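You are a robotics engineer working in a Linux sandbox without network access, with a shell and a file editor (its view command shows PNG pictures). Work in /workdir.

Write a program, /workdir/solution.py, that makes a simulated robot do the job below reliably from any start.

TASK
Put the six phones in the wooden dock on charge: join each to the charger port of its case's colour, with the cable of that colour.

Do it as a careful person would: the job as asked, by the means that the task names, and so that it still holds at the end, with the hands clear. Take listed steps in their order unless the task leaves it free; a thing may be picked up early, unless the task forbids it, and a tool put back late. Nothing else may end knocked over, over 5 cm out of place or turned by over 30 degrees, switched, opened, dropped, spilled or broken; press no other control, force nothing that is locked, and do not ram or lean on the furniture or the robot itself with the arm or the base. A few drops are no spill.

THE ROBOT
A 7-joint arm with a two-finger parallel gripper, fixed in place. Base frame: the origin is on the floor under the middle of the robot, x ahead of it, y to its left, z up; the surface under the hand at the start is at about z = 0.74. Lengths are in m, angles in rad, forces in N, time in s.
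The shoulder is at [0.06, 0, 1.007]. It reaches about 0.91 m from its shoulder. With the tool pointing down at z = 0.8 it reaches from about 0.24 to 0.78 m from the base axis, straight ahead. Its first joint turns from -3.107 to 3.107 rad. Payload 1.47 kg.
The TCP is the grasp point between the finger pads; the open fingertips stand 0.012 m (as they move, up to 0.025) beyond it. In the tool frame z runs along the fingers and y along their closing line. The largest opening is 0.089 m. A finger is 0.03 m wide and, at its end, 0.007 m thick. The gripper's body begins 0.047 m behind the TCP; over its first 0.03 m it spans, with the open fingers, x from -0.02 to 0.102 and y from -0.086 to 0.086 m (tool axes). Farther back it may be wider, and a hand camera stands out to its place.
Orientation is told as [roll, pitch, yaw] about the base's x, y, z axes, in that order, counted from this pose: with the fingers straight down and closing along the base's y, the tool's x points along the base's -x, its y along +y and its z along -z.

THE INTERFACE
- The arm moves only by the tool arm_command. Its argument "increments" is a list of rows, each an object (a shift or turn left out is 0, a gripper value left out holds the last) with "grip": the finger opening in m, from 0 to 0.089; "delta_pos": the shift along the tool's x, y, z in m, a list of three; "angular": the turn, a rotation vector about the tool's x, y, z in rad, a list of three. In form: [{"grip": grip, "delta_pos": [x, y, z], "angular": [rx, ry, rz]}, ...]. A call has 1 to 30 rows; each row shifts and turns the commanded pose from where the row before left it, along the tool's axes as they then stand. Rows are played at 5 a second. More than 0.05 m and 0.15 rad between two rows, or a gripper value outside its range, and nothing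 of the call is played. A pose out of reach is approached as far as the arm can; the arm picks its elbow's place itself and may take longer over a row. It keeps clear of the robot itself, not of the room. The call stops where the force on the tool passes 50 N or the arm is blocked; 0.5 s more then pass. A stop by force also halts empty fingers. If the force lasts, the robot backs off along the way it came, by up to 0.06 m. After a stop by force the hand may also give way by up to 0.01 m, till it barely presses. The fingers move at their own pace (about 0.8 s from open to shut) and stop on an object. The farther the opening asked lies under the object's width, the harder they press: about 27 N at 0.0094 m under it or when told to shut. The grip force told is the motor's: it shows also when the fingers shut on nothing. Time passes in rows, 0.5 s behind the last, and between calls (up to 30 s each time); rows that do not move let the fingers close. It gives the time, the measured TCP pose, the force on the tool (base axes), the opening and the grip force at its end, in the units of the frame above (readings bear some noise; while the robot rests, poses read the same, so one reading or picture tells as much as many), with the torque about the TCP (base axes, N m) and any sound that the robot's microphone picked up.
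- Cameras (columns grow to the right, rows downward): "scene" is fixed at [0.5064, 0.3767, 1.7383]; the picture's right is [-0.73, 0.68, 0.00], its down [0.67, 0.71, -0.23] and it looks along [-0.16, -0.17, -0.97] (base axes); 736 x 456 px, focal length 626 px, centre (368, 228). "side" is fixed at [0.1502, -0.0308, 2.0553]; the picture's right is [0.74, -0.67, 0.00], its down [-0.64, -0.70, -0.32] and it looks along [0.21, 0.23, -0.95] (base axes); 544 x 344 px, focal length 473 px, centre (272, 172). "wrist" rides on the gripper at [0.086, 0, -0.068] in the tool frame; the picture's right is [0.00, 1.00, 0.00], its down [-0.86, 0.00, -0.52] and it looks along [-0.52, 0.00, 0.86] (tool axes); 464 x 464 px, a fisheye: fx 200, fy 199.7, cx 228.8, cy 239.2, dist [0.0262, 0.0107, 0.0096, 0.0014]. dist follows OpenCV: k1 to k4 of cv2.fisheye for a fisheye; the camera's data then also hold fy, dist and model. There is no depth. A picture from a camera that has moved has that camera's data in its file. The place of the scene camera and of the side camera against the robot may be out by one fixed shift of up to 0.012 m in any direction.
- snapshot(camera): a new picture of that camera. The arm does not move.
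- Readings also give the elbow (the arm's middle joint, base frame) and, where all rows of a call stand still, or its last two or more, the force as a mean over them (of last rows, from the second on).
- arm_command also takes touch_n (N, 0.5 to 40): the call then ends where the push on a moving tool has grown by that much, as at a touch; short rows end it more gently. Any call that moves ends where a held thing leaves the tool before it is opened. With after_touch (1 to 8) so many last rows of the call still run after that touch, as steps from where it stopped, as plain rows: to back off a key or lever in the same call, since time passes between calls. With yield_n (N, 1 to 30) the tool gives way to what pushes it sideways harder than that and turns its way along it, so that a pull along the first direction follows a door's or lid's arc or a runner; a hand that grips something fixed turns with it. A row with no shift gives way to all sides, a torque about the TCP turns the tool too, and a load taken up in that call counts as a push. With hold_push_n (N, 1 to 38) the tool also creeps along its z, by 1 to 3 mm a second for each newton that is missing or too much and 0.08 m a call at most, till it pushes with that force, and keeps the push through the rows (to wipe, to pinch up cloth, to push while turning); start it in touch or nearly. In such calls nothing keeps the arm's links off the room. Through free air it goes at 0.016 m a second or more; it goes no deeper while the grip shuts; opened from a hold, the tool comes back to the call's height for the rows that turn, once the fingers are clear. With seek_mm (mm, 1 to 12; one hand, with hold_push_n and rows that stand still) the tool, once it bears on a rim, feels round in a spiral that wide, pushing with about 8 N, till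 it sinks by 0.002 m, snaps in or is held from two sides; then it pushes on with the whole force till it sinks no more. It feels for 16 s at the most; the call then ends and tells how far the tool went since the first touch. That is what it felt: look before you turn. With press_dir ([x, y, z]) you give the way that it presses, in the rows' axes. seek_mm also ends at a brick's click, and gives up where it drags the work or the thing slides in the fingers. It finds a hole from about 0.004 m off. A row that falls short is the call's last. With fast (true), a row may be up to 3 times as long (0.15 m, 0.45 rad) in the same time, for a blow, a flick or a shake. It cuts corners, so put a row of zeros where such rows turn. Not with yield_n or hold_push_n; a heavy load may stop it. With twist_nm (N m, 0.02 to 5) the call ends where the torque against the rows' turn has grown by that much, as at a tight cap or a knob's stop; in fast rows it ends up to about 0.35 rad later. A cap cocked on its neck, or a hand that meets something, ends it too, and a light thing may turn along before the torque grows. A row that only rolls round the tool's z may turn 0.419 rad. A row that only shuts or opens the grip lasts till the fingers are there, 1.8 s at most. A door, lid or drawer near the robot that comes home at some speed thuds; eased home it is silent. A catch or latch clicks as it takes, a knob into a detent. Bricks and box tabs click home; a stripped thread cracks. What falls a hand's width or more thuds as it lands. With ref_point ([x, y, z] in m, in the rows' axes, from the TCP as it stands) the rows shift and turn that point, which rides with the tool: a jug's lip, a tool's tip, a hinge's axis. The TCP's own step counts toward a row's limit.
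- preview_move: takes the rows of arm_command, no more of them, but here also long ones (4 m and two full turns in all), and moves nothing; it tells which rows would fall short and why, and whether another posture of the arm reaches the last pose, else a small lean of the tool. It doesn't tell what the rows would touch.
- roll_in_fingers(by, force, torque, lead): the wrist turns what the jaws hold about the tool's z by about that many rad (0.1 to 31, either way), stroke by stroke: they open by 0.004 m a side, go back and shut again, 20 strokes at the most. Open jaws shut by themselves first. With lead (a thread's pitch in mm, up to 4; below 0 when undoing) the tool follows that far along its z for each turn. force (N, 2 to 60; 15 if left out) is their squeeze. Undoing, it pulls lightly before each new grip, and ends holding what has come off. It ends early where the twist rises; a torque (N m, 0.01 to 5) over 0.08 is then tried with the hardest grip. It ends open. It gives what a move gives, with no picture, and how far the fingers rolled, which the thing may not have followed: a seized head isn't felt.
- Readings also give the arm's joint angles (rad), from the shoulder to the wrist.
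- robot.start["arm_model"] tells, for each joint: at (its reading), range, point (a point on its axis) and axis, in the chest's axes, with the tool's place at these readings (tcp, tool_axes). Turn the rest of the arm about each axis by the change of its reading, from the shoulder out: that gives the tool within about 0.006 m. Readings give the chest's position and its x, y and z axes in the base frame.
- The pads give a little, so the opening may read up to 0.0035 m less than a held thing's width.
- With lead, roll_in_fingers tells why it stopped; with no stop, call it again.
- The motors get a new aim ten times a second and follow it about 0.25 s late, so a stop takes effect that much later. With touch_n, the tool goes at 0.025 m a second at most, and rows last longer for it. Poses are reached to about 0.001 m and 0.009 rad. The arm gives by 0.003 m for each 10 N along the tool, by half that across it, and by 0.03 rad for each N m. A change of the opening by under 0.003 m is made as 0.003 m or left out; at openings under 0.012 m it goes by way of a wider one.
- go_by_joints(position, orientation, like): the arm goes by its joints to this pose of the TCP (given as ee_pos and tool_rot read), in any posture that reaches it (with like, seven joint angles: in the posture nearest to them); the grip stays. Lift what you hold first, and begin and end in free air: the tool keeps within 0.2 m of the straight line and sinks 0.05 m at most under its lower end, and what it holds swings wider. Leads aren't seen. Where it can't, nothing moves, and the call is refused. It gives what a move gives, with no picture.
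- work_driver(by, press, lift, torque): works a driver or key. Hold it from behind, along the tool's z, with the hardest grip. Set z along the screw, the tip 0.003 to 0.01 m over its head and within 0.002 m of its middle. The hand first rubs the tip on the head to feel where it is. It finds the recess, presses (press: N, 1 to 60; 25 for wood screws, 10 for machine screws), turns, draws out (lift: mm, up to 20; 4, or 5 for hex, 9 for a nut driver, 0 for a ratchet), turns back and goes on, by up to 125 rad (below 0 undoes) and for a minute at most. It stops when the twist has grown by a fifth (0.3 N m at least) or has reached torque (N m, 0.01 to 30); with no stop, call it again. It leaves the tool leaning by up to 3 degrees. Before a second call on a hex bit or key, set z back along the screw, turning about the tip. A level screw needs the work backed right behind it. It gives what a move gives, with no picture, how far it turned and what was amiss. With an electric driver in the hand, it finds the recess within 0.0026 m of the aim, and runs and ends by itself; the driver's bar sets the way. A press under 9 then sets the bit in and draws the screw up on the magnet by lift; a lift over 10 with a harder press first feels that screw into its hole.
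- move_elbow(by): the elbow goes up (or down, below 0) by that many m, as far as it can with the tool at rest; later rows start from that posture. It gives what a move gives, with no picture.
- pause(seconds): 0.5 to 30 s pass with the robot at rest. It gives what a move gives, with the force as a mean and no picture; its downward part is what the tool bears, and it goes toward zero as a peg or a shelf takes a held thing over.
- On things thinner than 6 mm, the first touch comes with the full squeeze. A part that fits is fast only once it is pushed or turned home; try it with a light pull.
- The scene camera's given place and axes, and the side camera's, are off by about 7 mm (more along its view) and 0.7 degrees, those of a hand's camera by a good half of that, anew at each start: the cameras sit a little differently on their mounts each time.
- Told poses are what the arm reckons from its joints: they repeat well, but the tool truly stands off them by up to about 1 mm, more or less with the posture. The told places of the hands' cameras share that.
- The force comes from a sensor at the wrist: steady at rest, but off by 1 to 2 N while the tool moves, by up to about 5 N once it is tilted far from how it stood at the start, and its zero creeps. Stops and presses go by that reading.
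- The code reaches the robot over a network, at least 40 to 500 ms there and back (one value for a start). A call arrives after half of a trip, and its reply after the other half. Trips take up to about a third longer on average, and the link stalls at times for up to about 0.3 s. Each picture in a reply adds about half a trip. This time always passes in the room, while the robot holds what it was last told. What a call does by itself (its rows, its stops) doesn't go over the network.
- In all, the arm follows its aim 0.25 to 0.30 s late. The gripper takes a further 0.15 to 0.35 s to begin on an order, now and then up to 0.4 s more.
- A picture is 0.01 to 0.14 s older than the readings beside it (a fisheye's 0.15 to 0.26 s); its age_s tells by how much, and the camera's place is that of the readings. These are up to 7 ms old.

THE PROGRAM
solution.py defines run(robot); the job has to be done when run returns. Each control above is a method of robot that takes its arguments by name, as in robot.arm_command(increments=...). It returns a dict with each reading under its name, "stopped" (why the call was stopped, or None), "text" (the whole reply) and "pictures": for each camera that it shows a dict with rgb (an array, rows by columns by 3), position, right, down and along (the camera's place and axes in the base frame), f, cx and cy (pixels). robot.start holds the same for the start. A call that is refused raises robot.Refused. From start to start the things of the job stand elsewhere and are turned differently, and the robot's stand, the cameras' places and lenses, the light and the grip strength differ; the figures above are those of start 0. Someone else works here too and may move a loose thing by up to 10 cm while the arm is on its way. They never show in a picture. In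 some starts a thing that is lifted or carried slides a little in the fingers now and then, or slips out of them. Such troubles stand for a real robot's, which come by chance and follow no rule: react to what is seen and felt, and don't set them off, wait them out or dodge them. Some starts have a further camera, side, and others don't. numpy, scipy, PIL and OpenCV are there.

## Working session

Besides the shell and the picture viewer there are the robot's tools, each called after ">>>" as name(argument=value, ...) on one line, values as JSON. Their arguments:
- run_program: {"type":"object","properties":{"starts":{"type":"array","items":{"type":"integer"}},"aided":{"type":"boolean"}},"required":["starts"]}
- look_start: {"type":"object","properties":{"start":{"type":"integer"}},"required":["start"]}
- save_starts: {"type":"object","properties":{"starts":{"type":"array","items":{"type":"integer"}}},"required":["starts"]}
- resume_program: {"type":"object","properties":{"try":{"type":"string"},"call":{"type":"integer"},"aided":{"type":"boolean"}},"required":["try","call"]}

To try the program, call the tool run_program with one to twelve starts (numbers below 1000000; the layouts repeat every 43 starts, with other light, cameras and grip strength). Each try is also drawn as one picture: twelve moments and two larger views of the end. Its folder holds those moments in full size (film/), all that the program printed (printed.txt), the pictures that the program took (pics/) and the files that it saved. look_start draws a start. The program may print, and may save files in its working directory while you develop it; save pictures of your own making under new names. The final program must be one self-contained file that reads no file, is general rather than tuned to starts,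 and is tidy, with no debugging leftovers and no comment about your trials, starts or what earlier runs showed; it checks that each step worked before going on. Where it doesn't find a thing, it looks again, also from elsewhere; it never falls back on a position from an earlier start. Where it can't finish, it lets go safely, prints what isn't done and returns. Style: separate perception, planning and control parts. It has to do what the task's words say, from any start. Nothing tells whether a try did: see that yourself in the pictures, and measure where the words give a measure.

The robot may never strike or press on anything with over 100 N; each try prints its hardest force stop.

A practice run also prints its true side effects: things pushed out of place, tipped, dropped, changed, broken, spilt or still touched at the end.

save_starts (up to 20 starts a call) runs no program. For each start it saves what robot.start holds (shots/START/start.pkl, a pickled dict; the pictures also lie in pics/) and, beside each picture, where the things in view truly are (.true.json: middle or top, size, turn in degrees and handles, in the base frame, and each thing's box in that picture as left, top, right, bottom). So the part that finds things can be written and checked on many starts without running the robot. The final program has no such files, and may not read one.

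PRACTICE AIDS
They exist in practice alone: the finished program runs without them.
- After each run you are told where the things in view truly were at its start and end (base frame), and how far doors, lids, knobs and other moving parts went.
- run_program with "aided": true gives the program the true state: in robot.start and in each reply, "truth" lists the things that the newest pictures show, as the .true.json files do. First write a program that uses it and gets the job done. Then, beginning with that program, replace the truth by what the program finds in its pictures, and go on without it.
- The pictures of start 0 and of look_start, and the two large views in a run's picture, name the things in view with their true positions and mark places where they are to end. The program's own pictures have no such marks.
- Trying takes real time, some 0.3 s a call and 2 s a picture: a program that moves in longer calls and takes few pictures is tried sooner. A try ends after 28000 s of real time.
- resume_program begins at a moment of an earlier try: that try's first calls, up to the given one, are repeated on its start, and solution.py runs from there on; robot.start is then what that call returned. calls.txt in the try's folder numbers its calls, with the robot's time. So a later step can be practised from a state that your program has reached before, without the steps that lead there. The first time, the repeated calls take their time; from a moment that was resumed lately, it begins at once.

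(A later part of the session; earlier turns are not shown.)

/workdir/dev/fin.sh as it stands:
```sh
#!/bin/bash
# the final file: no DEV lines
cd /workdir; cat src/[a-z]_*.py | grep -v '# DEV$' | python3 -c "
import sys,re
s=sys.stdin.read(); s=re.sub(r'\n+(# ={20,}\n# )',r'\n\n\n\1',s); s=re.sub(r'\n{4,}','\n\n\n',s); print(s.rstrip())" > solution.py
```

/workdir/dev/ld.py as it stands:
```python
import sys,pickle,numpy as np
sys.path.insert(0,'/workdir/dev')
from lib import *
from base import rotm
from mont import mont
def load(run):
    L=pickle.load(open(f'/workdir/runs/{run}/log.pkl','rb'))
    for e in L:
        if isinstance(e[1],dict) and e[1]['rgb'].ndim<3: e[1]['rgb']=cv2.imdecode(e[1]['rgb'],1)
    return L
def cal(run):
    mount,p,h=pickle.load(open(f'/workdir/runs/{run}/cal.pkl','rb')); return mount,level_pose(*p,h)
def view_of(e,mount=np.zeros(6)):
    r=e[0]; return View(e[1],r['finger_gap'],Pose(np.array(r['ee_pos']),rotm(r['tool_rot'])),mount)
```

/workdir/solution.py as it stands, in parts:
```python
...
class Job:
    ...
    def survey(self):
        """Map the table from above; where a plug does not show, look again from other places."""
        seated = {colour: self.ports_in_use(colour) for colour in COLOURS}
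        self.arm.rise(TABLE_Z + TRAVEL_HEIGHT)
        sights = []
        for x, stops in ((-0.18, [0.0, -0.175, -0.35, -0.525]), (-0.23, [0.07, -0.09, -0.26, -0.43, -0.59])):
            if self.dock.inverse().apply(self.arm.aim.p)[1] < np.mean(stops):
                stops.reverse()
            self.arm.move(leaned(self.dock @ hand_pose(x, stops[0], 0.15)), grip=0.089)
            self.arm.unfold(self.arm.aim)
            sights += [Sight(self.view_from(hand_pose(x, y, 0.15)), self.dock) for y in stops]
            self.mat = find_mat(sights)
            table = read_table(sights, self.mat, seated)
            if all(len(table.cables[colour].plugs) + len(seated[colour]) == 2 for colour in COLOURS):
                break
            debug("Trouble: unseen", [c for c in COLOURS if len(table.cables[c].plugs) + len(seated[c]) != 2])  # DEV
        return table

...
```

>>> run_program(starts=[127,124,140,146], aided=true)

```text
start 127: the program ran to its end; ended at 942 s after 640 calls; force stops 0; side effects: none; picture: runs/034_start127/film.png
truly, at the start (base frame, m): green usb cable middle [0.149, 0.378, 0.742]; green wide plug middle [0.224, 0.42, 0.744], turned -69.0 degrees; green narrow plug middle [0.222, 0.394, 0.744], turned -58.0 degrees; black usb cable middle [0.255, 0.337, 0.742]; black wide plug middle [0.321, 0.387, 0.744], turned -66.0 degrees; black narrow plug middle [0.338, 0.347, 0.744], turned -69.0 degrees; red usb cable middle [0.33, 0.205, 0.742]; red wide plug middle [0.382, 0.271, 0.744], turned -53.0 degrees; red narrow plug middle [0.408, 0.236, 0.744], turned -53.0 degrees; white usb cable middle [0.477, 0.173, 0.742]; white wide plug middle [0.517, 0.246, 0.744], turned -44.0 degrees; white narrow plug middle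 [0.549, 0.216, 0.744], turned -44.0 degrees; yellow usb cable middle [0.356, 0.08, 0.742]; yellow wide plug middle [0.407, 0.146, 0.744], turned -53.0 degrees; yellow narrow plug middle [0.434, 0.111, 0.744], turned -53.0 degrees; blue usb cable middle [0.536, -0.033, 0.742]
truly, at the end (base frame, m): green usb cable middle [0.427, 0.289, 0.769]; green wide plug middle [0.443, 0.358, 0.762], turned -44.0 degrees; green narrow plug middle [0.497, 0.348, 0.797], turned -45.0 degrees; black usb cable middle [0.618, 0.098, 0.768]; black wide plug middle [0.634, 0.167, 0.762], turned -45.0 degrees; black narrow plug middle [0.687, 0.157, 0.797], turned -45.0 degrees; red usb cable middle [0.299, 0.417, 0.768]; red wide plug middle [0.316, 0.486, 0.763], turned -45.0 degrees; red narrow plug middle [0.369, 0.476, 0.797], turned -45.0 degrees; white usb cable middle [0.554, 0.162, 0.768]; white wide plug middle [0.571, 0.231, 0.762], turned -45.0 degrees; white narrow plug middle [0.624, 0.22, 0.797], turned -45.0 degrees; yellow usb cable middle [0.363, 0.353, 0.768]; yellow wide plug middle [0.38, 0.422, 0.763], turned -45.0 degrees; yellow narrow plug middle [0.432, 0.412, 0.797], turned -45.0 degrees; blue usb cable middle [0.49, 0.226, 0.768]
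All six phones are on charge.

start 124: the program ran to its end; ended at 995 s after 686 calls; force stops 0; side effects: none; picture: runs/034_start124/film.png
truly, at the start (base frame, m): green usb cable middle [0.254, 0.454, 0.742]; green wide plug middle [0.316, 0.51, 0.744], turned -63.0 degrees; green narrow plug middle [0.336, 0.471, 0.744], turned -63.0 degrees; black usb cable middle [0.313, 0.377, 0.743]; black wide plug middle [0.389, 0.411, 0.744], turned -81.0 degrees; black narrow plug middle [0.396, 0.367, 0.745], turned -81.0 degrees; red usb cable middle [0.41, 0.366, 0.742]; red wide plug middle [0.487, 0.4, 0.744], turned -82.0 degrees; red narrow plug middle [0.493, 0.357, 0.744], turned -82.0 degrees; white usb cable middle [0.555, 0.182, 0.742]; white wide plug middle [0.579, 0.262, 0.744], turned -32.0 degrees; white narrow plug middle [0.616, 0.239, 0.744], turned -32.0 degrees; yellow usb cable middle [0.636, 0.116, 0.742]; yellow wide plug middle [0.656, 0.198, 0.744], turned -29.0 degrees; yellow narrow plug middle [0.694, 0.177, 0.744], turned -29.0 degrees; blue usb cable middle [0.699, 0.075, 0.742]
truly, at the end (base frame, m): green usb cable middle [0.533, 0.325, 0.769]; green wide plug middle [0.549, 0.393, 0.763], turned -45.0 degrees; green narrow plug middle [0.603, 0.384, 0.797], turned -45.0 degrees; black usb cable middle [0.725, 0.134, 0.767]; black wide plug middle [0.741, 0.203, 0.762], turned -45.0 degrees; black narrow plug middle [0.794, 0.192, 0.797], turned -45.0 degrees; red usb cable middle [0.405, 0.452, 0.768]; red wide plug middle [0.422, 0.521, 0.763], turned -45.0 degrees; red narrow plug middle [0.474, 0.51, 0.797], turned -46.0 degrees; white usb cable middle [0.66, 0.197, 0.768]; white wide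 plug middle [0.677, 0.266, 0.762], turned -45.0 degrees; white narrow plug middle [0.73, 0.255, 0.797], turned -46.0 degrees; yellow usb cable middle [0.47, 0.388, 0.768]; yellow wide plug middle [0.486, 0.457, 0.763], turned -45.0 degrees; yellow narrow plug middle [0.54, 0.447, 0.797], turned -45.0 degrees; blue usb cable middle [0.596, 0.261, 0.768]
All six phones are on charge.

start 140: the program ran to its end; ended at 1024 s after 649 calls; force stops 0; side effects: none; picture: runs/034_start140/film.png
truly, at the start (base frame, m): green usb cable middle [0.209, 0.389, 0.742]; green wide plug middle [0.272, 0.444, 0.744], turned -64.0 degrees; green narrow plug middle [0.291, 0.404, 0.744], turned -64.0 degrees; black usb cable middle [0.38, 0.396, 0.742]; black wide plug middle [0.405, 0.475, 0.744], turned -32.0 degrees; black narrow plug middle [0.442, 0.452, 0.744], turned -32.0 degrees; red usb cable middle [0.4, 0.311, 0.743]; red wide plug middle [0.438, 0.384, 0.744], turned -44.0 degrees; red narrow plug middle [0.47, 0.357, 0.744], turned -44.0 degrees; white usb cable middle [0.443, 0.27, 0.743]; white wide plug middle [0.524, 0.294, 0.744], turned -87.0 degrees; white narrow plug middle [0.523, 0.255, 0.744], turned -84.0 degrees; yellow usb cable middle [0.597, 0.176, 0.742]; yellow wide plug middle [0.606, 0.258, 0.744], turned -23.0 degrees; yellow narrow plug middle [0.648, 0.244, 0.744], turned -22.0 degrees; blue usb cable middle [0.62, 0.135, 0.744]
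truly, at the end (base frame, m): green usb cable middle [0.498, 0.36, 0.769]; green wide plug middle [0.514, 0.429, 0.762], turned -45.0 degrees; green narrow plug middle [0.568, 0.419, 0.797], turned -45.0 degrees; black usb cable middle [0.689, 0.169, 0.769]; black wide plug middle [0.705, 0.238, 0.763], turned -45.0 degrees; black narrow plug middle [0.759, 0.228, 0.797], turned -45.0 degrees; red usb cable middle [0.372, 0.487, 0.766]; red wide plug middle [0.387, 0.556, 0.762], turned -45.0 degrees; red narrow plug middle [0.44, 0.546, 0.797], turned -45.0 degrees; white usb cable middle [0.625, 0.233, 0.769]; white wide plug middle [0.641, 0.302, 0.763], turned -45.0 degrees; white narrow plug middle [0.694, 0.291, 0.797], turned -45.0 degrees; yellow usb cable middle [0.435, 0.423, 0.768]; yellow wide plug middle [0.45, 0.493, 0.763], turned -45.0 degrees; yellow narrow plug middle [0.504, 0.483, 0.797], turned -45.0 degrees; blue usb cable middle [0.561, 0.296, 0.768]
All six phones are on charge.

start 146: the program ran to its end; ended at 1092 s after 692 calls; force stops 0; side effects: none; picture: runs/034_start146/film.png
truly, at the start (base frame, m): green usb cable middle [0.155, 0.515, 0.742]; green wide plug middle [0.203, 0.583, 0.744], turned -50.0 degrees; green narrow plug middle [0.231, 0.549, 0.744], turned -50.0 degrees; black usb cable middle [0.232, 0.373, 0.743]; black wide plug middle [0.286, 0.437, 0.745], turned -56.0 degrees; black narrow plug middle [0.311, 0.401, 0.744], turned -56.0 degrees; red usb cable middle [0.299, 0.436, 0.742]; red wide plug middle [0.37, 0.481, 0.744], turned -74.0 degrees; red narrow plug middle [0.383, 0.439, 0.744], turned -74.0 degrees; white usb cable middle [0.4, 0.356, 0.742]; white wide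 plug middle [0.473, 0.397, 0.744], turned -76.0 degrees; white narrow plug middle [0.484, 0.354, 0.744], turned -76.0 degrees; yellow usb cable middle [0.417, 0.235, 0.742]; yellow wide plug middle [0.491, 0.274, 0.744], turned -77.0 degrees; yellow narrow plug middle [0.501, 0.231, 0.744], turned -77.0 degrees; blue usb cable middle [0.599, 0.184, 0.742]
truly, at the end (base frame, m): green usb cable middle [0.427, 0.431, 0.768]; green wide plug middle [0.443, 0.5, 0.763], turned -45.0 degrees; green narrow plug middle [0.497, 0.49, 0.797], turned -45.0 degrees; black usb cable middle [0.618, 0.24, 0.768]; black wide plug middle [0.634, 0.309, 0.762], turned -45.0 degrees; black narrow plug middle [0.688, 0.299, 0.797], turned -45.0 degrees; red usb cable middle [0.299, 0.558, 0.768]; red wide plug middle [0.316, 0.627, 0.763], turned -45.0 degrees; red narrow plug middle [0.369, 0.616, 0.797], turned -45.0 degrees; white usb cable middle [0.555, 0.303, 0.769]; white wide plug middle [0.571, 0.372, 0.763], turned -45.0 degrees; white narrow plug middle [0.625, 0.362, 0.797], turned -45.0 degrees; yellow usb cable middle [0.363, 0.494, 0.767]; yellow wide plug middle [0.38, 0.564, 0.762], turned -45.0 degrees; yellow narrow plug middle [0.432, 0.553, 0.797], turned -45.0 degrees; blue usb cable middle [0.491, 0.367, 0.768]
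All six phones are on charge.
```

```bash
cd /workdir; python3 dev/sm.py 034_start127 034_start124 034_start140 034_start146 2>&1 | grep -a "==\|forced\|!" | cut -c1-150 | sed 's/Trouble: //'; bash dev/fin.sh; awk 'length>124{print FNR": "length}' solution.py; grep -c "debug\|DEV" solution.py; cd dev; N=300 python3 smoke.py 2>&1 | tail -3
```

```text
== 034_start127
#31 join white w: | w[-40,-312,6] h1 p3 r4 0.98 forced ['wide', 'cord']
#65 park black w: | w[-79,-73,6] h-22 p2 r13 0.98 forced ['wide', 'cord']
#99 join blue w: | w[-158,-472,4] h22 p0 r1 0.98 forced ['wide', 'cord']
#134 join yellow w: | w[-189,-304,5] h-8 p2 r3 0.98 forced ['wide', 'cord']
#170 park red w: | w[-119,-198,5] h-9 p1 r7 0.98 forced ['wide', 'cord']
#274 join green w: | w[-125,19,6] h-24 p-1 r6 0.98 forced ['cord', 'wide'] T(lower_onto)
== 034_start124
#31 park black w: | w[-115,-54,7] h-36 p-1 r2 0.94 forced ['cord', 'wide'] !take failed 0.0048
#73 join green w: | w[-97,67,6] h-18 p1 r14 0.96 forced ['wide', 'cord']
#107 join red w: | w[-53,-130,6] h-37 p-1 r6 0.97 forced ['wide', 'cord']
#141 join yellow w: | w[-77,-395,6] h15 p-2 r5 0.97 forced ['wide', 'cord']
#207 park blue w: | w[-53,-487,6] h2 p0 r10 0.97 forced ['wide', 'cord']
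#309 join white w: | w[-85,-295,7] h13 p-0 r10 0.98 forced ['wide', 'cord'] T(lay_down)
== 034_start140
#31 park white w: | w[-101,-282,6] h-43 p1 r6 0.98 forced ['wide', 'cord'] T(lay_down)
#65 join blue w: | w[-64,-481,5] h-27 p-0 r11 0.97 forced ['wide', 'cord']
#99 join black w: | w[-58,-70,5] h12 p1 r-12 0.98 forced ['wide', 'cord'] T(lay_down) seat(black n -3.0 0.17)
#133 join red w: | w[-100,-179,4] h48 p0 r0 0.96 forced ['wide', 'cord'] T(lay_down)
#168 join green w: | w[-175,1,5] h-20 p0 r10 0.97 forced ['wide', 'cord']
#202 join yellow w: | w[-70,-367,4] h21 p-0 r2 0.97 forced ['wide', 'cord']
== 034_start146
#31 join red w: | w[-79,-141,5] h-28 p-1 r6 0.98 forced ['wide', 'cord']
#65 park black w: | w[-137,-152,6] h-71 p1 r-21 0.96 forced ['cord', 'wide'] !take failed 0.0
#102 park yellow w: | w[-140,-372,4] h-32 p-2 r-0 0.97 forced ['wide', 'cord']
#136 join white w: | w[-65,-273,6] h-31 p-0 r-9 0.98 forced ['wide', 'cord']
#170 join blue w: | w[-44,-511,5] h-13 p0 r11 0.98 forced ['wide', 'cord']
#205 join green w: | w[-125,49,5] h-5 p0 r11 0.98 forced ['wide', 'cord']
#375 join green w: | w[-123,-178,5] h-6 p0 r10 0.98 T(lower_onto) !take failed 0.0262 remedy draw
1048: 125
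0
unused ['run']
cut
17.410335779190063
```

```bash
cd /workdir; awk 'length>120{print FILENAME": "FNR": "length}' solution.py src/*.py; grep -n "spare_handles" -A14 src/e_plan.py | head -60; wc -l solution.py
```

```text
solution.py: 537: 123
solution.py: 684: 123
solution.py: 795: 121
solution.py: 967: 124
solution.py: 1048: 125
solution.py: 1073: 123
solution.py: 1306: 121
solution.py: 1316: 122
solution.py: 1326: 122
solution.py: 1473: 122
src/d_cables.py: 165: 123
src/d_cables.py: 312: 123
src/d_cables.py: 405: 147
src/e_plan.py: 19: 121
src/e_plan.py: 191: 124
src/e_plan.py: 273: 125
src/e_plan.py: 298: 123
src/g_job.py: 114: 121
src/g_job.py: 117: 202
src/g_job.py: 125: 122
src/g_job.py: 128: 179
src/g_job.py: 136: 122
src/g_job.py: 176: 138
src/g_job.py: 287: 122
src/g_job.py: 472: 190
269:def spare_handles(table, plug):
270-    """Where else a plug can be gripped: by its front end or by the cord just behind it, the roomier one first."""
271-    everything, shape = np.max(list(table.maps.values()), axis=0), plug.shape
272-    handles = [Plug(plug.colour, kind, level_pose(*plug.point(along)[:2], height, plug.pose.heading))
273-               for kind, along, height in ((shape, FRONT_GRIP, shape.height / 2), (CORD, -shape.length / 2 - 0.022, 0.0008))]
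274-    return sorted((handle for handle in handles if finger_prints(handle)[:, 0].max() < -0.002),
275-                  key=lambda handle: covered_area(everything, finger_prints(handle)) + 15.0 * (handle.shape is CORD))
276-
277-
278-def under_plugged_cord(table, ports, records, handle):
279-    """Whether the fingers would catch the cord of a cable that is plugged in, and so pull at its phone."""
280-    front, side = handle.shape.length / 2, handle.shape.width / 2 + 0.004
281-    between = patch(handle.pose, (front - 0.036, front), (-side, side))
282-    return any(covered_area(table.maps[colour], between[in_loop(between, ports, colour, margin=0.012)]) > 30
283-               for colour in COLOURS if colour != handle.colour and records[colour].seated)
1673 solution.py
```

```bash
cd /workdir; sed -n 1,560p solution.py
```

```text
"""Put six docked phones on charge, each with the cable and the charger port of its colour.

Perception: the wrist camera finds the charger, is calibrated on it, and maps the cables.
Planning:   chooses the next cable, and a free place for every plug that is laid down.
Control:    picks plugs up, pushes them home, and checks each step.
"""
import functools
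import itertools
from collections import Counter
from dataclasses import dataclass, field

import cv2
import numpy as np
from scipy.ndimage import map_coordinates
from scipy.optimize import least_squares, linear_sum_assignment
from scipy.sparse import coo_matrix
from scipy.sparse.csgraph import dijkstra
from scipy.spatial.transform import Rotation


# ======================================================================================
# The kit and the hand (metres). The dock frame has its origin on the table under the
# charger's leftmost port: x runs into the charger, y to the left, z up.
# ======================================================================================

SHADES = {"red": (0.47, -0.95, -1.1), "yellow": (0.8, 0.6, -0.8), "green": (-0.55, 0.3, -0.42),
          "blue": (-0.68, -0.2, 0.42), "white": (0.83, 0.8, 0.73), "black": (-0.8, -0.8, -0.8)}
COLOURS = tuple(SHADES)
MAT_TINT = np.array([0.05, 0.0, -0.08])
CORD_LENGTH = 0.25
TABLE_Z = 0.74
BAYS = 6
BAY_PITCH = 0.090
CHARGER_PORT = np.array([0.0, 0.0, 0.0220])
PHONE_PORT = np.array([0.030, -0.045, 0.0567])
LABEL = np.array([0.010, 0.0, 0.0356])
LABEL_SIZE = (0.016, 0.028)
PHONE_TOP = 0.063
LAMP = np.array([0.0255, 0.0, 0.0360])

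FINGER_HALF_WIDTH = 0.015
FINGER_THICKNESS = 0.007
FINGER_REACH = 0.025
FINGER_SETBACK = 0.0028
SHOULDER = np.array([0.06, 0.0, 1.007])
WRIST_TO_TCP = 0.247
WRIST_REACH = 0.705


@dataclass(frozen=True)
class PlugShape:
    """A plug's own frame lies in the middle of its body, with x toward the metal tip."""
    name: str
    length: float
    width: float
    height: float
    tip_length: float
    tip_width: float
    tip_height: float


WIDE = PlugShape("wide", 0.027, 0.016, 0.009, 0.0095, 0.012, 0.0045)
NARROW = PlugShape("narrow", 0.024, 0.0125, 0.008, 0.007, 0.0083, 0.0026)
SHAPES = (WIDE, NARROW)
CORD = PlugShape("cord", 0.034, 0.003, 0.003, 0.0, 0.0, 0.0)


# ======================================================================================
# Geometry
# ======================================================================================

def turn(vector):
    return Rotation.from_rotvec(vector).as_matrix()


def turn_vector(matrix):
    return Rotation.from_matrix(matrix).as_rotvec()


def about_z(angle):
    return turn([0.0, 0.0, angle])


def wrap(angle):
    return (angle + np.pi) % (2 * np.pi) - np.pi


def unit(angle):
    return np.array([np.cos(angle), np.sin(angle)])


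@dataclass
class Pose:
    p: np.ndarray
    R: np.ndarray

    def __matmul__(self, other):
        return Pose(self.p + self.R @ other.p, self.R @ other.R)

    def inverse(self):
        return Pose(-self.R.T @ self.p, self.R.T)

    def apply(self, points):
        return np.asarray(points, float) @ self.R.T + self.p

    def shifted(self, shift):
        return Pose(self.p + np.asarray(shift, float), self.R)

    @property
    def heading(self):
        return float(np.arctan2(self.R[1, 0], self.R[0, 0]))


def level_pose(x, y, z, heading):
    return Pose(np.array([x, y, z], float), about_z(heading))


def hand_pose(x, y, z, heading=0.0, tilt=0.0):
    """Fingers down, the camera ahead along the heading; tilt swings the fingers that way."""
    return Pose(np.array([x, y, z], float), about_z(heading) @ np.diag([1.0, -1, -1]) @ turn([0, tilt, 0]))


def box_corners(low, high):
    return np.array(list(itertools.product(*zip(low, high))), float)


def in_bay(point, bay):
    return point - [0.0, bay * BAY_PITCH, 0.0]


# ======================================================================================
# Perception: pictures
# ======================================================================================

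class View:
    """A wrist picture, with the camera's pose corrected for how it sits on its mount."""

    def __init__(self, picture, gap, hand, mount=np.zeros(6)):
        self.picture, self.gap, self.hand = picture, gap, hand
        self.rgb = picture["rgb"].astype(np.float32)
        axes = np.array([picture["right"], picture["down"], picture["along"]]).T
        self.told = Pose(np.array(picture["position"], float), Rotation.from_matrix(axes).as_matrix())
        self.set_mount(mount)
        self.clear = self._clear_pixels()

    def set_mount(self, mount):
        self.camera = self.told @ Pose(mount[:3], turn(mount[3:]))

    def project(self, points):
        pic = self.picture
        local = (np.asarray(points, float) - self.camera.p) @ self.camera.R
        radius = np.maximum(np.hypot(local[..., 0], local[..., 1]), 1e-9)
        angle = np.arctan2(radius, local[..., 2])
        scale = angle * (1 + angle ** 2 * np.polyval(np.asarray(pic["dist"])[::-1], angle ** 2)) / radius
        return np.stack([pic["cx"] + pic["f"] * scale * local[..., 0],
                         pic["cy"] + pic["fy"] * scale * local[..., 1]], axis=-1)

    def _clear_pixels(self):
        """The pixels inside the lens circle that the hand does not cover."""
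        rows, cols = self.rgb.shape[:2]
        mask = np.zeros((rows, cols), np.uint8)
        cv2.circle(mask, (cols // 2, rows // 2), min(rows, cols) // 2 - 6, 1, -1)
        half = self.gap / 2
        reach = FINGER_REACH - 0.013 * (self.gap / 0.089) ** 3
        parts = [((-0.016, half - 0.0005, -0.05), (0.016, half + 0.011, reach + 0.001)),
                 ((-0.017, half, -0.05), (0.017, half + 0.022, reach - 0.028)),
                 ((-0.02, half, -0.07), (0.02, half + 0.05, reach - 0.05))]
        for (low, high), side in itertools.product(parts, (1, -1)):
            pixels = self.project(self.hand.apply(box_corners(low, high) * [1, side, 1]))
            cv2.fillConvexPoly(mask, cv2.convexHull(np.round(pixels).astype(np.int32)), 0)
        mask[int(self.project(self.hand.apply([0.0, 0.0, -0.036]))[1]):] = 0
        return mask

    def sample(self, points, image=None):
        """The picture's values at a 2-D array of points, and which of them are in view."""
        return self.sample_pixels(self.project(points), image)

    def sample_pixels(self, pixels, image=None):
        pixels = pixels.astype(np.float32)
        values = cv2.remap(self.rgb if image is None else image, pixels, None, cv2.INTER_CUBIC)
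        return values, cv2.remap(self.clear, pixels, None, cv2.INTER_NEAREST) > 0


def plane_grid(centre, right, down, width, height, step):
    across = (np.arange(int(round(width / step)) | 1) - int(round(width / step)) // 2) * step
    along = (np.arange(int(round(height / step)) | 1) - int(round(height / step)) // 2) * step
    return centre + across[None, :, None] * np.asarray(right) + along[:, None, None] * np.asarray(down)


def disc(diameter):
    size = int(round(diameter)) | 1
    return cv2.getStructuringElement(cv2.MORPH_ELLIPSE, (size, size))


def log_colour(rgb):
    return np.log(np.maximum(rgb, 0) + 12.0)


def blueness(logs):
    return logs[..., 2] - logs[..., 0]


def colour_axis(colour):
    """The direction in log colour that tells a colour from grey: its hue, or lightness for white and black."""
    shade = np.array(SHADES[colour]) - np.mean(SHADES[colour]) * (colour in COLOURS[:4])
    return shade / (shade @ shade)


# ======================================================================================
# Perception: the charger, the phones and the camera's mount
# ======================================================================================

def label_candidates(view):
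    """Middles and long-side directions of strongly coloured patches of a label's size."""
    step = 0.002
    grid = plane_grid(np.array([*view.camera.p[:2], TABLE_Z + LABEL[2]]), [1, 0, 0], [0, 1, 0], 1.1, 1.1, step)
    rgb, seen = view.sample(grid)
    logs = log_colour(rgb)
    found = []
    for threshold in (0.45, 0.7):
        mask = ((logs.max(axis=2) - logs.min(axis=2) > threshold) & seen).astype(np.uint8)
        mask = cv2.morphologyEx(mask, cv2.MORPH_OPEN, disc(5))
        for contour in cv2.findContours(mask, cv2.RETR_LIST, cv2.CHAIN_APPROX_SIMPLE)[0]:
            (col, row), size, _ = cv2.minAreaRect(contour)
            if 0.018 < max(size) * step < 0.038 and 0.008 < min(size) * step < 0.024:
                found.append(grid[0, 0, :2] + np.array([col, row]) * step)
    return found


def name_colours(shades):
    """Give each of six log colours, taken against the charger's grey, a different name."""
    shades = shades - np.minimum(shades.max(axis=1, keepdims=True) - SHADES["black"][0], 0.0)
    costs = np.linalg.norm(shades[:, None] - np.array([SHADES[colour] for colour in COLOURS]), axis=2)
    rows, names = linear_sum_assignment(costs)
    return [COLOURS[name] for name in names], costs[rows, names]


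def read_labels(view, dock):
    """The log colours of the six labels and of the grey between them, or None if out of view."""
    middles = np.array([in_bay(LABEL, bay) for bay in range(BAYS)])[:, None]
    labels, labels_seen = view.sample(dock.apply(middles + [[0.0, y, 0.0] for y in (-0.005, 0.0, 0.005)]))
    gaps, gaps_seen = view.sample(dock.apply(
        middles[:-1] + [[x, y, 0.0] for x in (0.0, 0.006) for y in (-0.025, -0.045, -0.065)]))
    if not labels_seen.all() or gaps_seen.mean() < 0.7:
        return None
    return np.median(log_colour(labels), axis=1), np.median(log_colour(gaps[gaps_seen]), axis=0)


def find_dock(view, tolerance):
    """The rough dock frame from one picture of the whole charger, or None."""
    best, best_cost = None, tolerance
    for first, second in itertools.combinations(label_candidates(view), 2):
        span = second - first
        bays = round(np.linalg.norm(span) / BAY_PITCH)
        if not 2 <= bays < BAYS or abs(np.linalg.norm(span) / (bays * BAY_PITCH) - 1) > 0.07:
            continue
        heading = np.arctan2(span[1], span[0]) + np.pi / 2
        if unit(heading) @ first < 0:
            heading += np.pi
        for bay in np.arange(bays / 2, BAYS - bays / 2 - 0.5):
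            dock = level_pose(*(first + second) / 2, TABLE_Z, heading)
            dock = dock.shifted(-dock.R @ (in_bay(LABEL, bay) * [1, 1, 0]))
            reading = read_labels(view, dock)
            if reading is not None:
                costs = name_colours(reading[0] - reading[1])[1]
                if 0.5 * (costs.mean() + costs.max()) < best_cost:
                    best, best_cost = dock, 0.5 * (costs.mean() + costs.max())
    return best


def locate_mark(view, centre, right, down, size, search, strength, step=0.00025):
    """The pixel of a patch near centre on a known plane, or None; strength rates the picture's pixels."""
    rim = 12 * step
    grid = plane_grid(centre, right, down, size[0] + rim + 2 * search, size[1] + rim + 2 * search, step)
    rgb, seen = view.sample(grid)
    values = strength(rgb)
    inner, outer = (tuple(int((side + extra) / step) | 1 for side in size) for extra in (0, rim))
    score = cv2.GaussianBlur(cv2.blur(values, inner) - cv2.blur(values, outer), (0, 0), 1.5)
    score[cv2.blur(seen.astype(np.float32), outer) < 0.999] = -np.inf
    reach = int(search / step)
    middle_row, middle_col = np.array(values.shape) // 2
    score = score[middle_row - reach:middle_row + reach + 1, middle_col - reach:middle_col + reach + 1]
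    row, col = np.unravel_index(score.argmax(), score.shape)
    if min(row, col) == 0 or max(row, col) == 2 * reach or score[row - 1:row + 2, col - 1:col + 2].min() < 3.0:
        return None
    shift = [index - reach + 0.5 * (line[0] - line[2]) / (line[0] - 2 * line[1] + line[2] - 1e-9)
             for index, line in ((col, score[row, col - 1:col + 2]), (row, score[row - 1:row + 2, col]))]
    return view.project(centre + step * (shift[0] * right + shift[1] * down))


def locate_label(view, dock, bay, colour, search):
    """A label by its hue, or, a white or black one, by how much lighter or darker it is than its ground."""
    centre = dock.apply(in_bay(LABEL, bay))
    if np.linalg.norm(centre - view.camera.p) > 0.27:
        return None

    def strength(rgb):
        likeness = log_colour(rgb) @ colour_axis(colour)
        return 100 * np.clip(likeness - np.median(likeness), -0.2, 0.6)

    return locate_mark(view, centre, dock.R[:, 0], dock.R[:, 1], LABEL_SIZE, search, strength, step=0.0007)


def locate_lamp(view, dock, bay, search):
    centre = dock.apply(in_bay(LAMP, bay))
    eye = dock.inverse().apply(view.camera.p)
    sight_at_phone_top = np.interp(PHONE_TOP, [LAMP[2], eye[2]], [LAMP[0], eye[0]])
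    if np.linalg.norm(centre - view.camera.p) > 0.27 or sight_at_phone_top > PHONE_PORT[0] - 0.002:
        return None
    return locate_mark(view, centre, dock.R[:, 0], dock.R[:, 1], (0.003, 0.003), search,
                       lambda rgb: 2 * rgb[..., 1] - rgb[..., 0] * 0.5 - rgb[..., 2] * 0.5)


def locate_port(view, dock, point, shape, search):
    centre = dock.apply(point)
    ray = centre - view.camera.p
    if np.linalg.norm(ray) > 0.24 or ray @ dock.R[:, 0] < 0.35 * np.linalg.norm(ray):
        return None
    return locate_mark(view, centre, dock.R[:, 1], dock.R[:, 2], (shape.tip_width + 0.0006, shape.tip_height + 0.0006),
                       search, lambda rgb: -60 * np.log(np.maximum(rgb.max(axis=2), 0) + 20))


def calibrate(views, dock, colours):
    """Fit the camera's mount and the dock frame to the charger's labels, lamps and ports in many views.

    Returns the mount and the dock frame, or None where too few of the marks agree.
    """
    def unpack(x):
        for view in views:
            view.set_mount(x[:6])
        return level_pose(*x[6:])

    def misfit(x, marks):
        frame = unpack(x)
        errors = [view.project(frame.apply(point)) - pixel for view, point, pixel in marks]
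        return np.concatenate(errors + [x[:3] / 0.03, x[3:6] / 0.04, [(x[8] - TABLE_Z) / 0.003]])

    x = np.r_[np.zeros(6), dock.p, dock.heading]
    for search, scale in ((0.024, 3.0), (0.012, 1.0), (0.005, 0.6), (0.003, 0.3)):
        dock, marks = unpack(x), []
        for view, bay in itertools.product(views, range(BAYS)):
            port = in_bay(CHARGER_PORT, bay)
            if search > 0.01:
                found = [(in_bay(LABEL, bay), locate_label(view, dock, bay, colours[bay], search))]
            else:
                found = [(in_bay(LAMP, bay), locate_lamp(view, dock, bay, search)),
                         (port, locate_port(view, dock, port, WIDE, search))]
            marks += [(view, point, pixel) for point, pixel in found if pixel is not None]
        if len(marks) < 8:
            return None
        fit = least_squares(misfit, x, args=(marks,), loss="cauchy", f_scale=scale, x_scale=0.001)
        x, errors = fit.x, np.linalg.norm(fit.fun[:-7].reshape(-1, 2), axis=1)
    agreeing = {round(point[1], 3) for (_, point, _), error in zip(marks, errors) if error < 1.0}
    return (x[:6], unpack(x)) if len(agreeing) == BAYS and np.median(errors) < 0.8 else None


def case_colours(views, dock, label_names):
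    """The colour of the phone in each bay, from the rim of its case; a close call goes to the bay's label."""
    rim = np.array([[x, PHONE_PORT[1] + y, PHONE_TOP] for x in (0.042, 0.055, 0.07) for y in (-0.031, 0.031)])
    shades = []
    for bay in range(BAYS):
        points, samples = dock.apply(in_bay(rim, bay)), []
        for view in views:
            if np.linalg.norm(points.mean(axis=0) - view.camera.p) < 0.25:
                rgb, seen = view.sample(points[None])
                samples.extend(log_colour(rgb[seen]))
        shades.append(np.percentile(samples, 35, axis=0) if samples else np.full(3, np.nan))
    expected = np.array([SHADES[name] for name in label_names])
    departure = np.array(shades) - expected
    shades = expected + 0.7 * np.nan_to_num(departure - np.nanmedian(departure, axis=0))
    return name_colours(shades)[0]


# ======================================================================================
# Perception: the cables. All places are in the dock frame.
# ======================================================================================

CELL = 0.001
MAP_X, MAP_Y = (-0.35, 0.0), (-0.68, 0.2)
MAP_SHAPE = (round((MAP_X[1] - MAP_X[0]) / CELL), round((MAP_Y[1] - MAP_Y[0]) / CELL))


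def to_cells(points):
    """Column and row in the table map: the charger lies along its top."""
    points = np.asarray(points, float)
    return np.stack([MAP_Y[1] - points[..., 1], MAP_X[1] - points[..., 0]], axis=-1) / CELL


def from_cells(cols, rows):
    return np.stack([MAP_X[1] - np.asarray(rows) * CELL, MAP_Y[1] - np.asarray(cols) * CELL], axis=-1)


def map_points(height):
    rows, cols = np.indices(MAP_SHAPE)
    return np.dstack([from_cells(cols, rows), np.full(MAP_SHAPE, height)])


def look_up(image, points):
    cells = to_cells(points)
    return map_coordinates(image, [cells[..., 1], cells[..., 0]], order=1)


def ramp(values, low, high):
    return np.clip((values - low) / (high - low), 0.0, 1.0)


def colour_layers(view, dock):
    """For each cable colour, how surely each pixel of a picture shows it (0 to 1)."""
    patch = plane_grid(np.array([-0.14, -0.26, 0.0]), [1, 0, 0], [0, 1, 0], 0.2, 0.56, 0.004)
    rgb, seen = view.sample(dock.apply(patch))
    mat = np.median(rgb[seen] if seen.any() else view.rgb[view.clear > 0], axis=0)
    filled = np.where(view.clear[..., None] > 0, np.minimum(view.rgb, 1.35 * mat), mat)
    ground = cv2.medianBlur(filled[::2, ::2].clip(0, 255).astype(np.uint8), 55)
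    ground = log_colour(cv2.resize(ground.astype(np.float32), filled.shape[1::-1]))
    logs = log_colour(view.rgb)
    lighter = (logs - ground).mean(axis=2)
    tint = cv2.GaussianBlur(logs, (0, 0), 0.6) - (log_colour(mat) - MAT_TINT).astype(np.float32)
    tint -= tint.mean(axis=2, keepdims=True)
    saturation = np.linalg.norm(tint, axis=2) + 1e-6
    layers = {}
    for colour in COLOURS[:4]:
        hue = np.array(SHADES[colour], np.float32) - np.float32(np.mean(SHADES[colour]))
        along = tint @ hue / (hue @ hue)
        along *= ramp(along * np.linalg.norm(hue) / saturation, 0.88, 0.94)
        peak = cv2.dilate(along, disc(7))
        layers[colour] = ramp(along / np.maximum(peak, 0.1), 0.5, 0.85) * ramp(peak, 0.28, 0.5)
    plain = 1 - ramp(saturation, 0.25, 0.36)
    ground_blueness = np.minimum(blueness(ground), blueness(log_colour(mat)) + 0.065)
    bluer = cv2.GaussianBlur(blueness(logs) - ground_blueness, (0, 0), 0.6)
    fringe = cv2.dilate(np.maximum(layers["blue"], layers["green"]), disc(7))
    layers["white"] = plain * ramp(lighter, 0.2, 0.6)
    layers["black"] = plain * (1 - fringe) * ramp(bluer - 0.04 * lighter, 0.07, 0.17) * ramp(lighter, 0.25, 0.05)
    groove = np.minimum(cv2.morphologyEx(lighter, cv2.MORPH_BLACKHAT, disc(11)), -lighter)
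    beside_others = cv2.dilate(np.max([layers[colour] for colour in COLOURS[:5]], axis=0), disc(7))
    layers["black cord"] = plain * (1 - beside_others) * ramp(groove, 0.25, 0.45)
    return {colour: layer.astype(np.float32) for colour, layer in layers.items()}


@dataclass
class Sight:
    """A view of the cables, with its colour layers."""
    view: View
    dock: Pose

    def __post_init__(self):
        self.layers = colour_layers(self.view, self.dock)
        self.eye = self.dock.inverse().apply(self.view.camera.p)

    def project(self, points):
        return self.view.project(self.dock.apply(points))


def blend(sights, height, images_of):
    """A map of the table at a height, each place taken from the cameras most nearly above it."""
    points = map_points(height)
    total, weights = 0.0, 1e-30
    for sight in sights:
        values, seen = sight.view.sample_pixels(sight.project(points), images_of(sight))
        offset = np.linalg.norm(points[..., :2] - sight.eye[:2], axis=2)
        weight = (seen * np.exp(-(offset / 0.06) ** 2).clip(1e-20))[..., None]
        total, weights = total + values * weight, weights + weight
    return (total / weights).astype(np.float32)


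def find_mat(sights):
    """The low and high corner of the dark mat that the cables lie on."""
    logs = log_colour(blend(sights, 0.0, lambda sight: sight.view.rgb))
    shade = logs - np.median(logs[40:240, 200:700], axis=(0, 1))
    like = (shade.mean(axis=2) < 0.4) & (shade.mean(axis=2) > -1.0) & (np.ptp(shade, axis=2) < 0.12)
    like = cv2.morphologyEx(like.astype(np.uint8), cv2.MORPH_OPEN, disc(5))
    like = cv2.morphologyEx(like, cv2.MORPH_CLOSE, np.ones((1, 31), np.uint8))
    _, labels, stats, _ = cv2.connectedComponentsWithStats(like)
    mat = labels == 1 + stats[1:, cv2.CC_STAT_AREA].argmax()
    cols, rows = (np.flatnonzero(mat.sum(axis) > 0.4 * mat.sum(axis).max()) for axis in (0, 1))
    return from_cells(cols[-1], rows[-1]), from_cells(cols[0], max(rows[0], 0.018 / CELL))


def on_mat(points, mat, margin=0.0):
    points = np.asarray(points)[..., :2]
    return ((points > mat[0] + margin) & (points < mat[1] - margin)).all(axis=-1)


def table_map(sights, mat):
    """One map of the table for each colour. White and a black cord tell from their ground only on the mat."""
    maps = {}
    for names in (COLOURS[:4], (*COLOURS[4:], "black cord")):
        merged = blend(sights, 0.005, lambda sight: np.dstack([sight.layers[name] for name in names]))
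        maps.update(zip(names, np.moveaxis(merged.clip(0, 1), 2, 0).copy()))
    points = map_points(0.0)
    inside = on_mat(points, mat, 0.006)
    maps["white"] *= inside
    maps["black"] *= on_mat(points, (mat[0] - [0.012, 0.06], mat[1] + [0.0, 0.03]))
    bodies = cv2.morphologyEx(np.max([maps[colour] for colour in COLOURS], axis=0), cv2.MORPH_OPEN, disc(7))
    maps["black"] = np.maximum(maps["black"], maps.pop("black cord") * inside * (cv2.dilate(bodies, disc(21)) < 0.5))
    return {colour: image * (points[..., 0] > mat[0][0] - 0.018) for colour, image in maps.items()}


def near(maps, place, radius):
    inside = np.linalg.norm(map_points(0.0)[..., :2] - place, axis=2) < radius
    return {colour: image * inside for colour, image in maps.items()}


@dataclass
class Plug:
    colour: str
    shape: PlugShape
    pose: Pose
    score: float = 0.0

    @property
    def xy(self):
        return self.pose.p[:2]

    @property
    def roll(self):
        """The turn about its own axis from lying on a broad face, within a quarter turn."""
        return float(wrap(2 * np.arctan2(self.pose.R[2, 1], self.pose.R[2, 2])) / 2)

    @property
    def pitch(self):
        return float(np.arcsin(self.pose.R[2, 0]))

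    @property
    def lies_flat(self):
        return abs(self.roll) < 0.7 and self.pose.p[2] < 0.017

    def point(self, along):
        return self.pose.apply([along, 0.0, 0.0])


def plug_template(shape, tip_alike):
    """Points around a plug seen from above, with weights: positive on it, negative beside it."""
    points = plane_grid(np.array([-0.006, 0.0, 0.0]), [1, 0, 0], [0, 1, 0], 0.07, 0.03, 0.001).reshape(-1, 3)
    along, across = points[:, 0], abs(points[:, 1])
    half_length, half_width = shape.length / 2, shape.width / 2
    outside = np.maximum(abs(along) - half_length, across - half_width)
    tip = (along > half_length) & (along < half_length + shape.tip_length + 0.001) & (across < shape.tip_width / 2 + 0.001)
    tail = (along < -half_length) & (across < 0.0035 + 0.15 * (-half_length - along))
    weights = np.where(outside < 0, 1.0, np.where((outside > 0.001) & (outside < 0.005) & ~tail, -0.8, 0.0))
    weights[tip & tip_alike] = 0.0
    weights[tail & (across < 0.0015) & (along > -half_length - 0.014)] = 1.0
    weights[(along > half_length + shape.tip_length + 0.002) & (across < 0.0015)] = -1.0
    return points[weights != 0, :2], weights[weights != 0]


def match_template(evidence, start, template):
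    """The best place and heading of a template near start, and its score (1 at the most)."""
    points, weights = template

    def rate(poses):
        cos, sin = np.cos(poses[:, 2:]), np.sin(poses[:, 2:])
        placed = np.stack([poses[:, :1] + cos * points[:, 0] - sin * points[:, 1],
                           poses[:, 1:2] + sin * points[:, 0] + cos * points[:, 1]], axis=-1)
        return (look_up(evidence, placed) @ weights + weights.sum()) / (2 * weights[weights > 0].sum())

    poses = np.array([[*(start + shift * unit(heading)), heading]
                      for heading in np.arange(24) * np.pi / 12 for shift in (-0.005, 0.0, 0.005)])
    steps = np.array(list(itertools.product((0, -1, 1), repeat=3))) * [1, 1, 60]
    results = []
    for pose in poses[np.argsort(-rate(poses))[:3]]:
```

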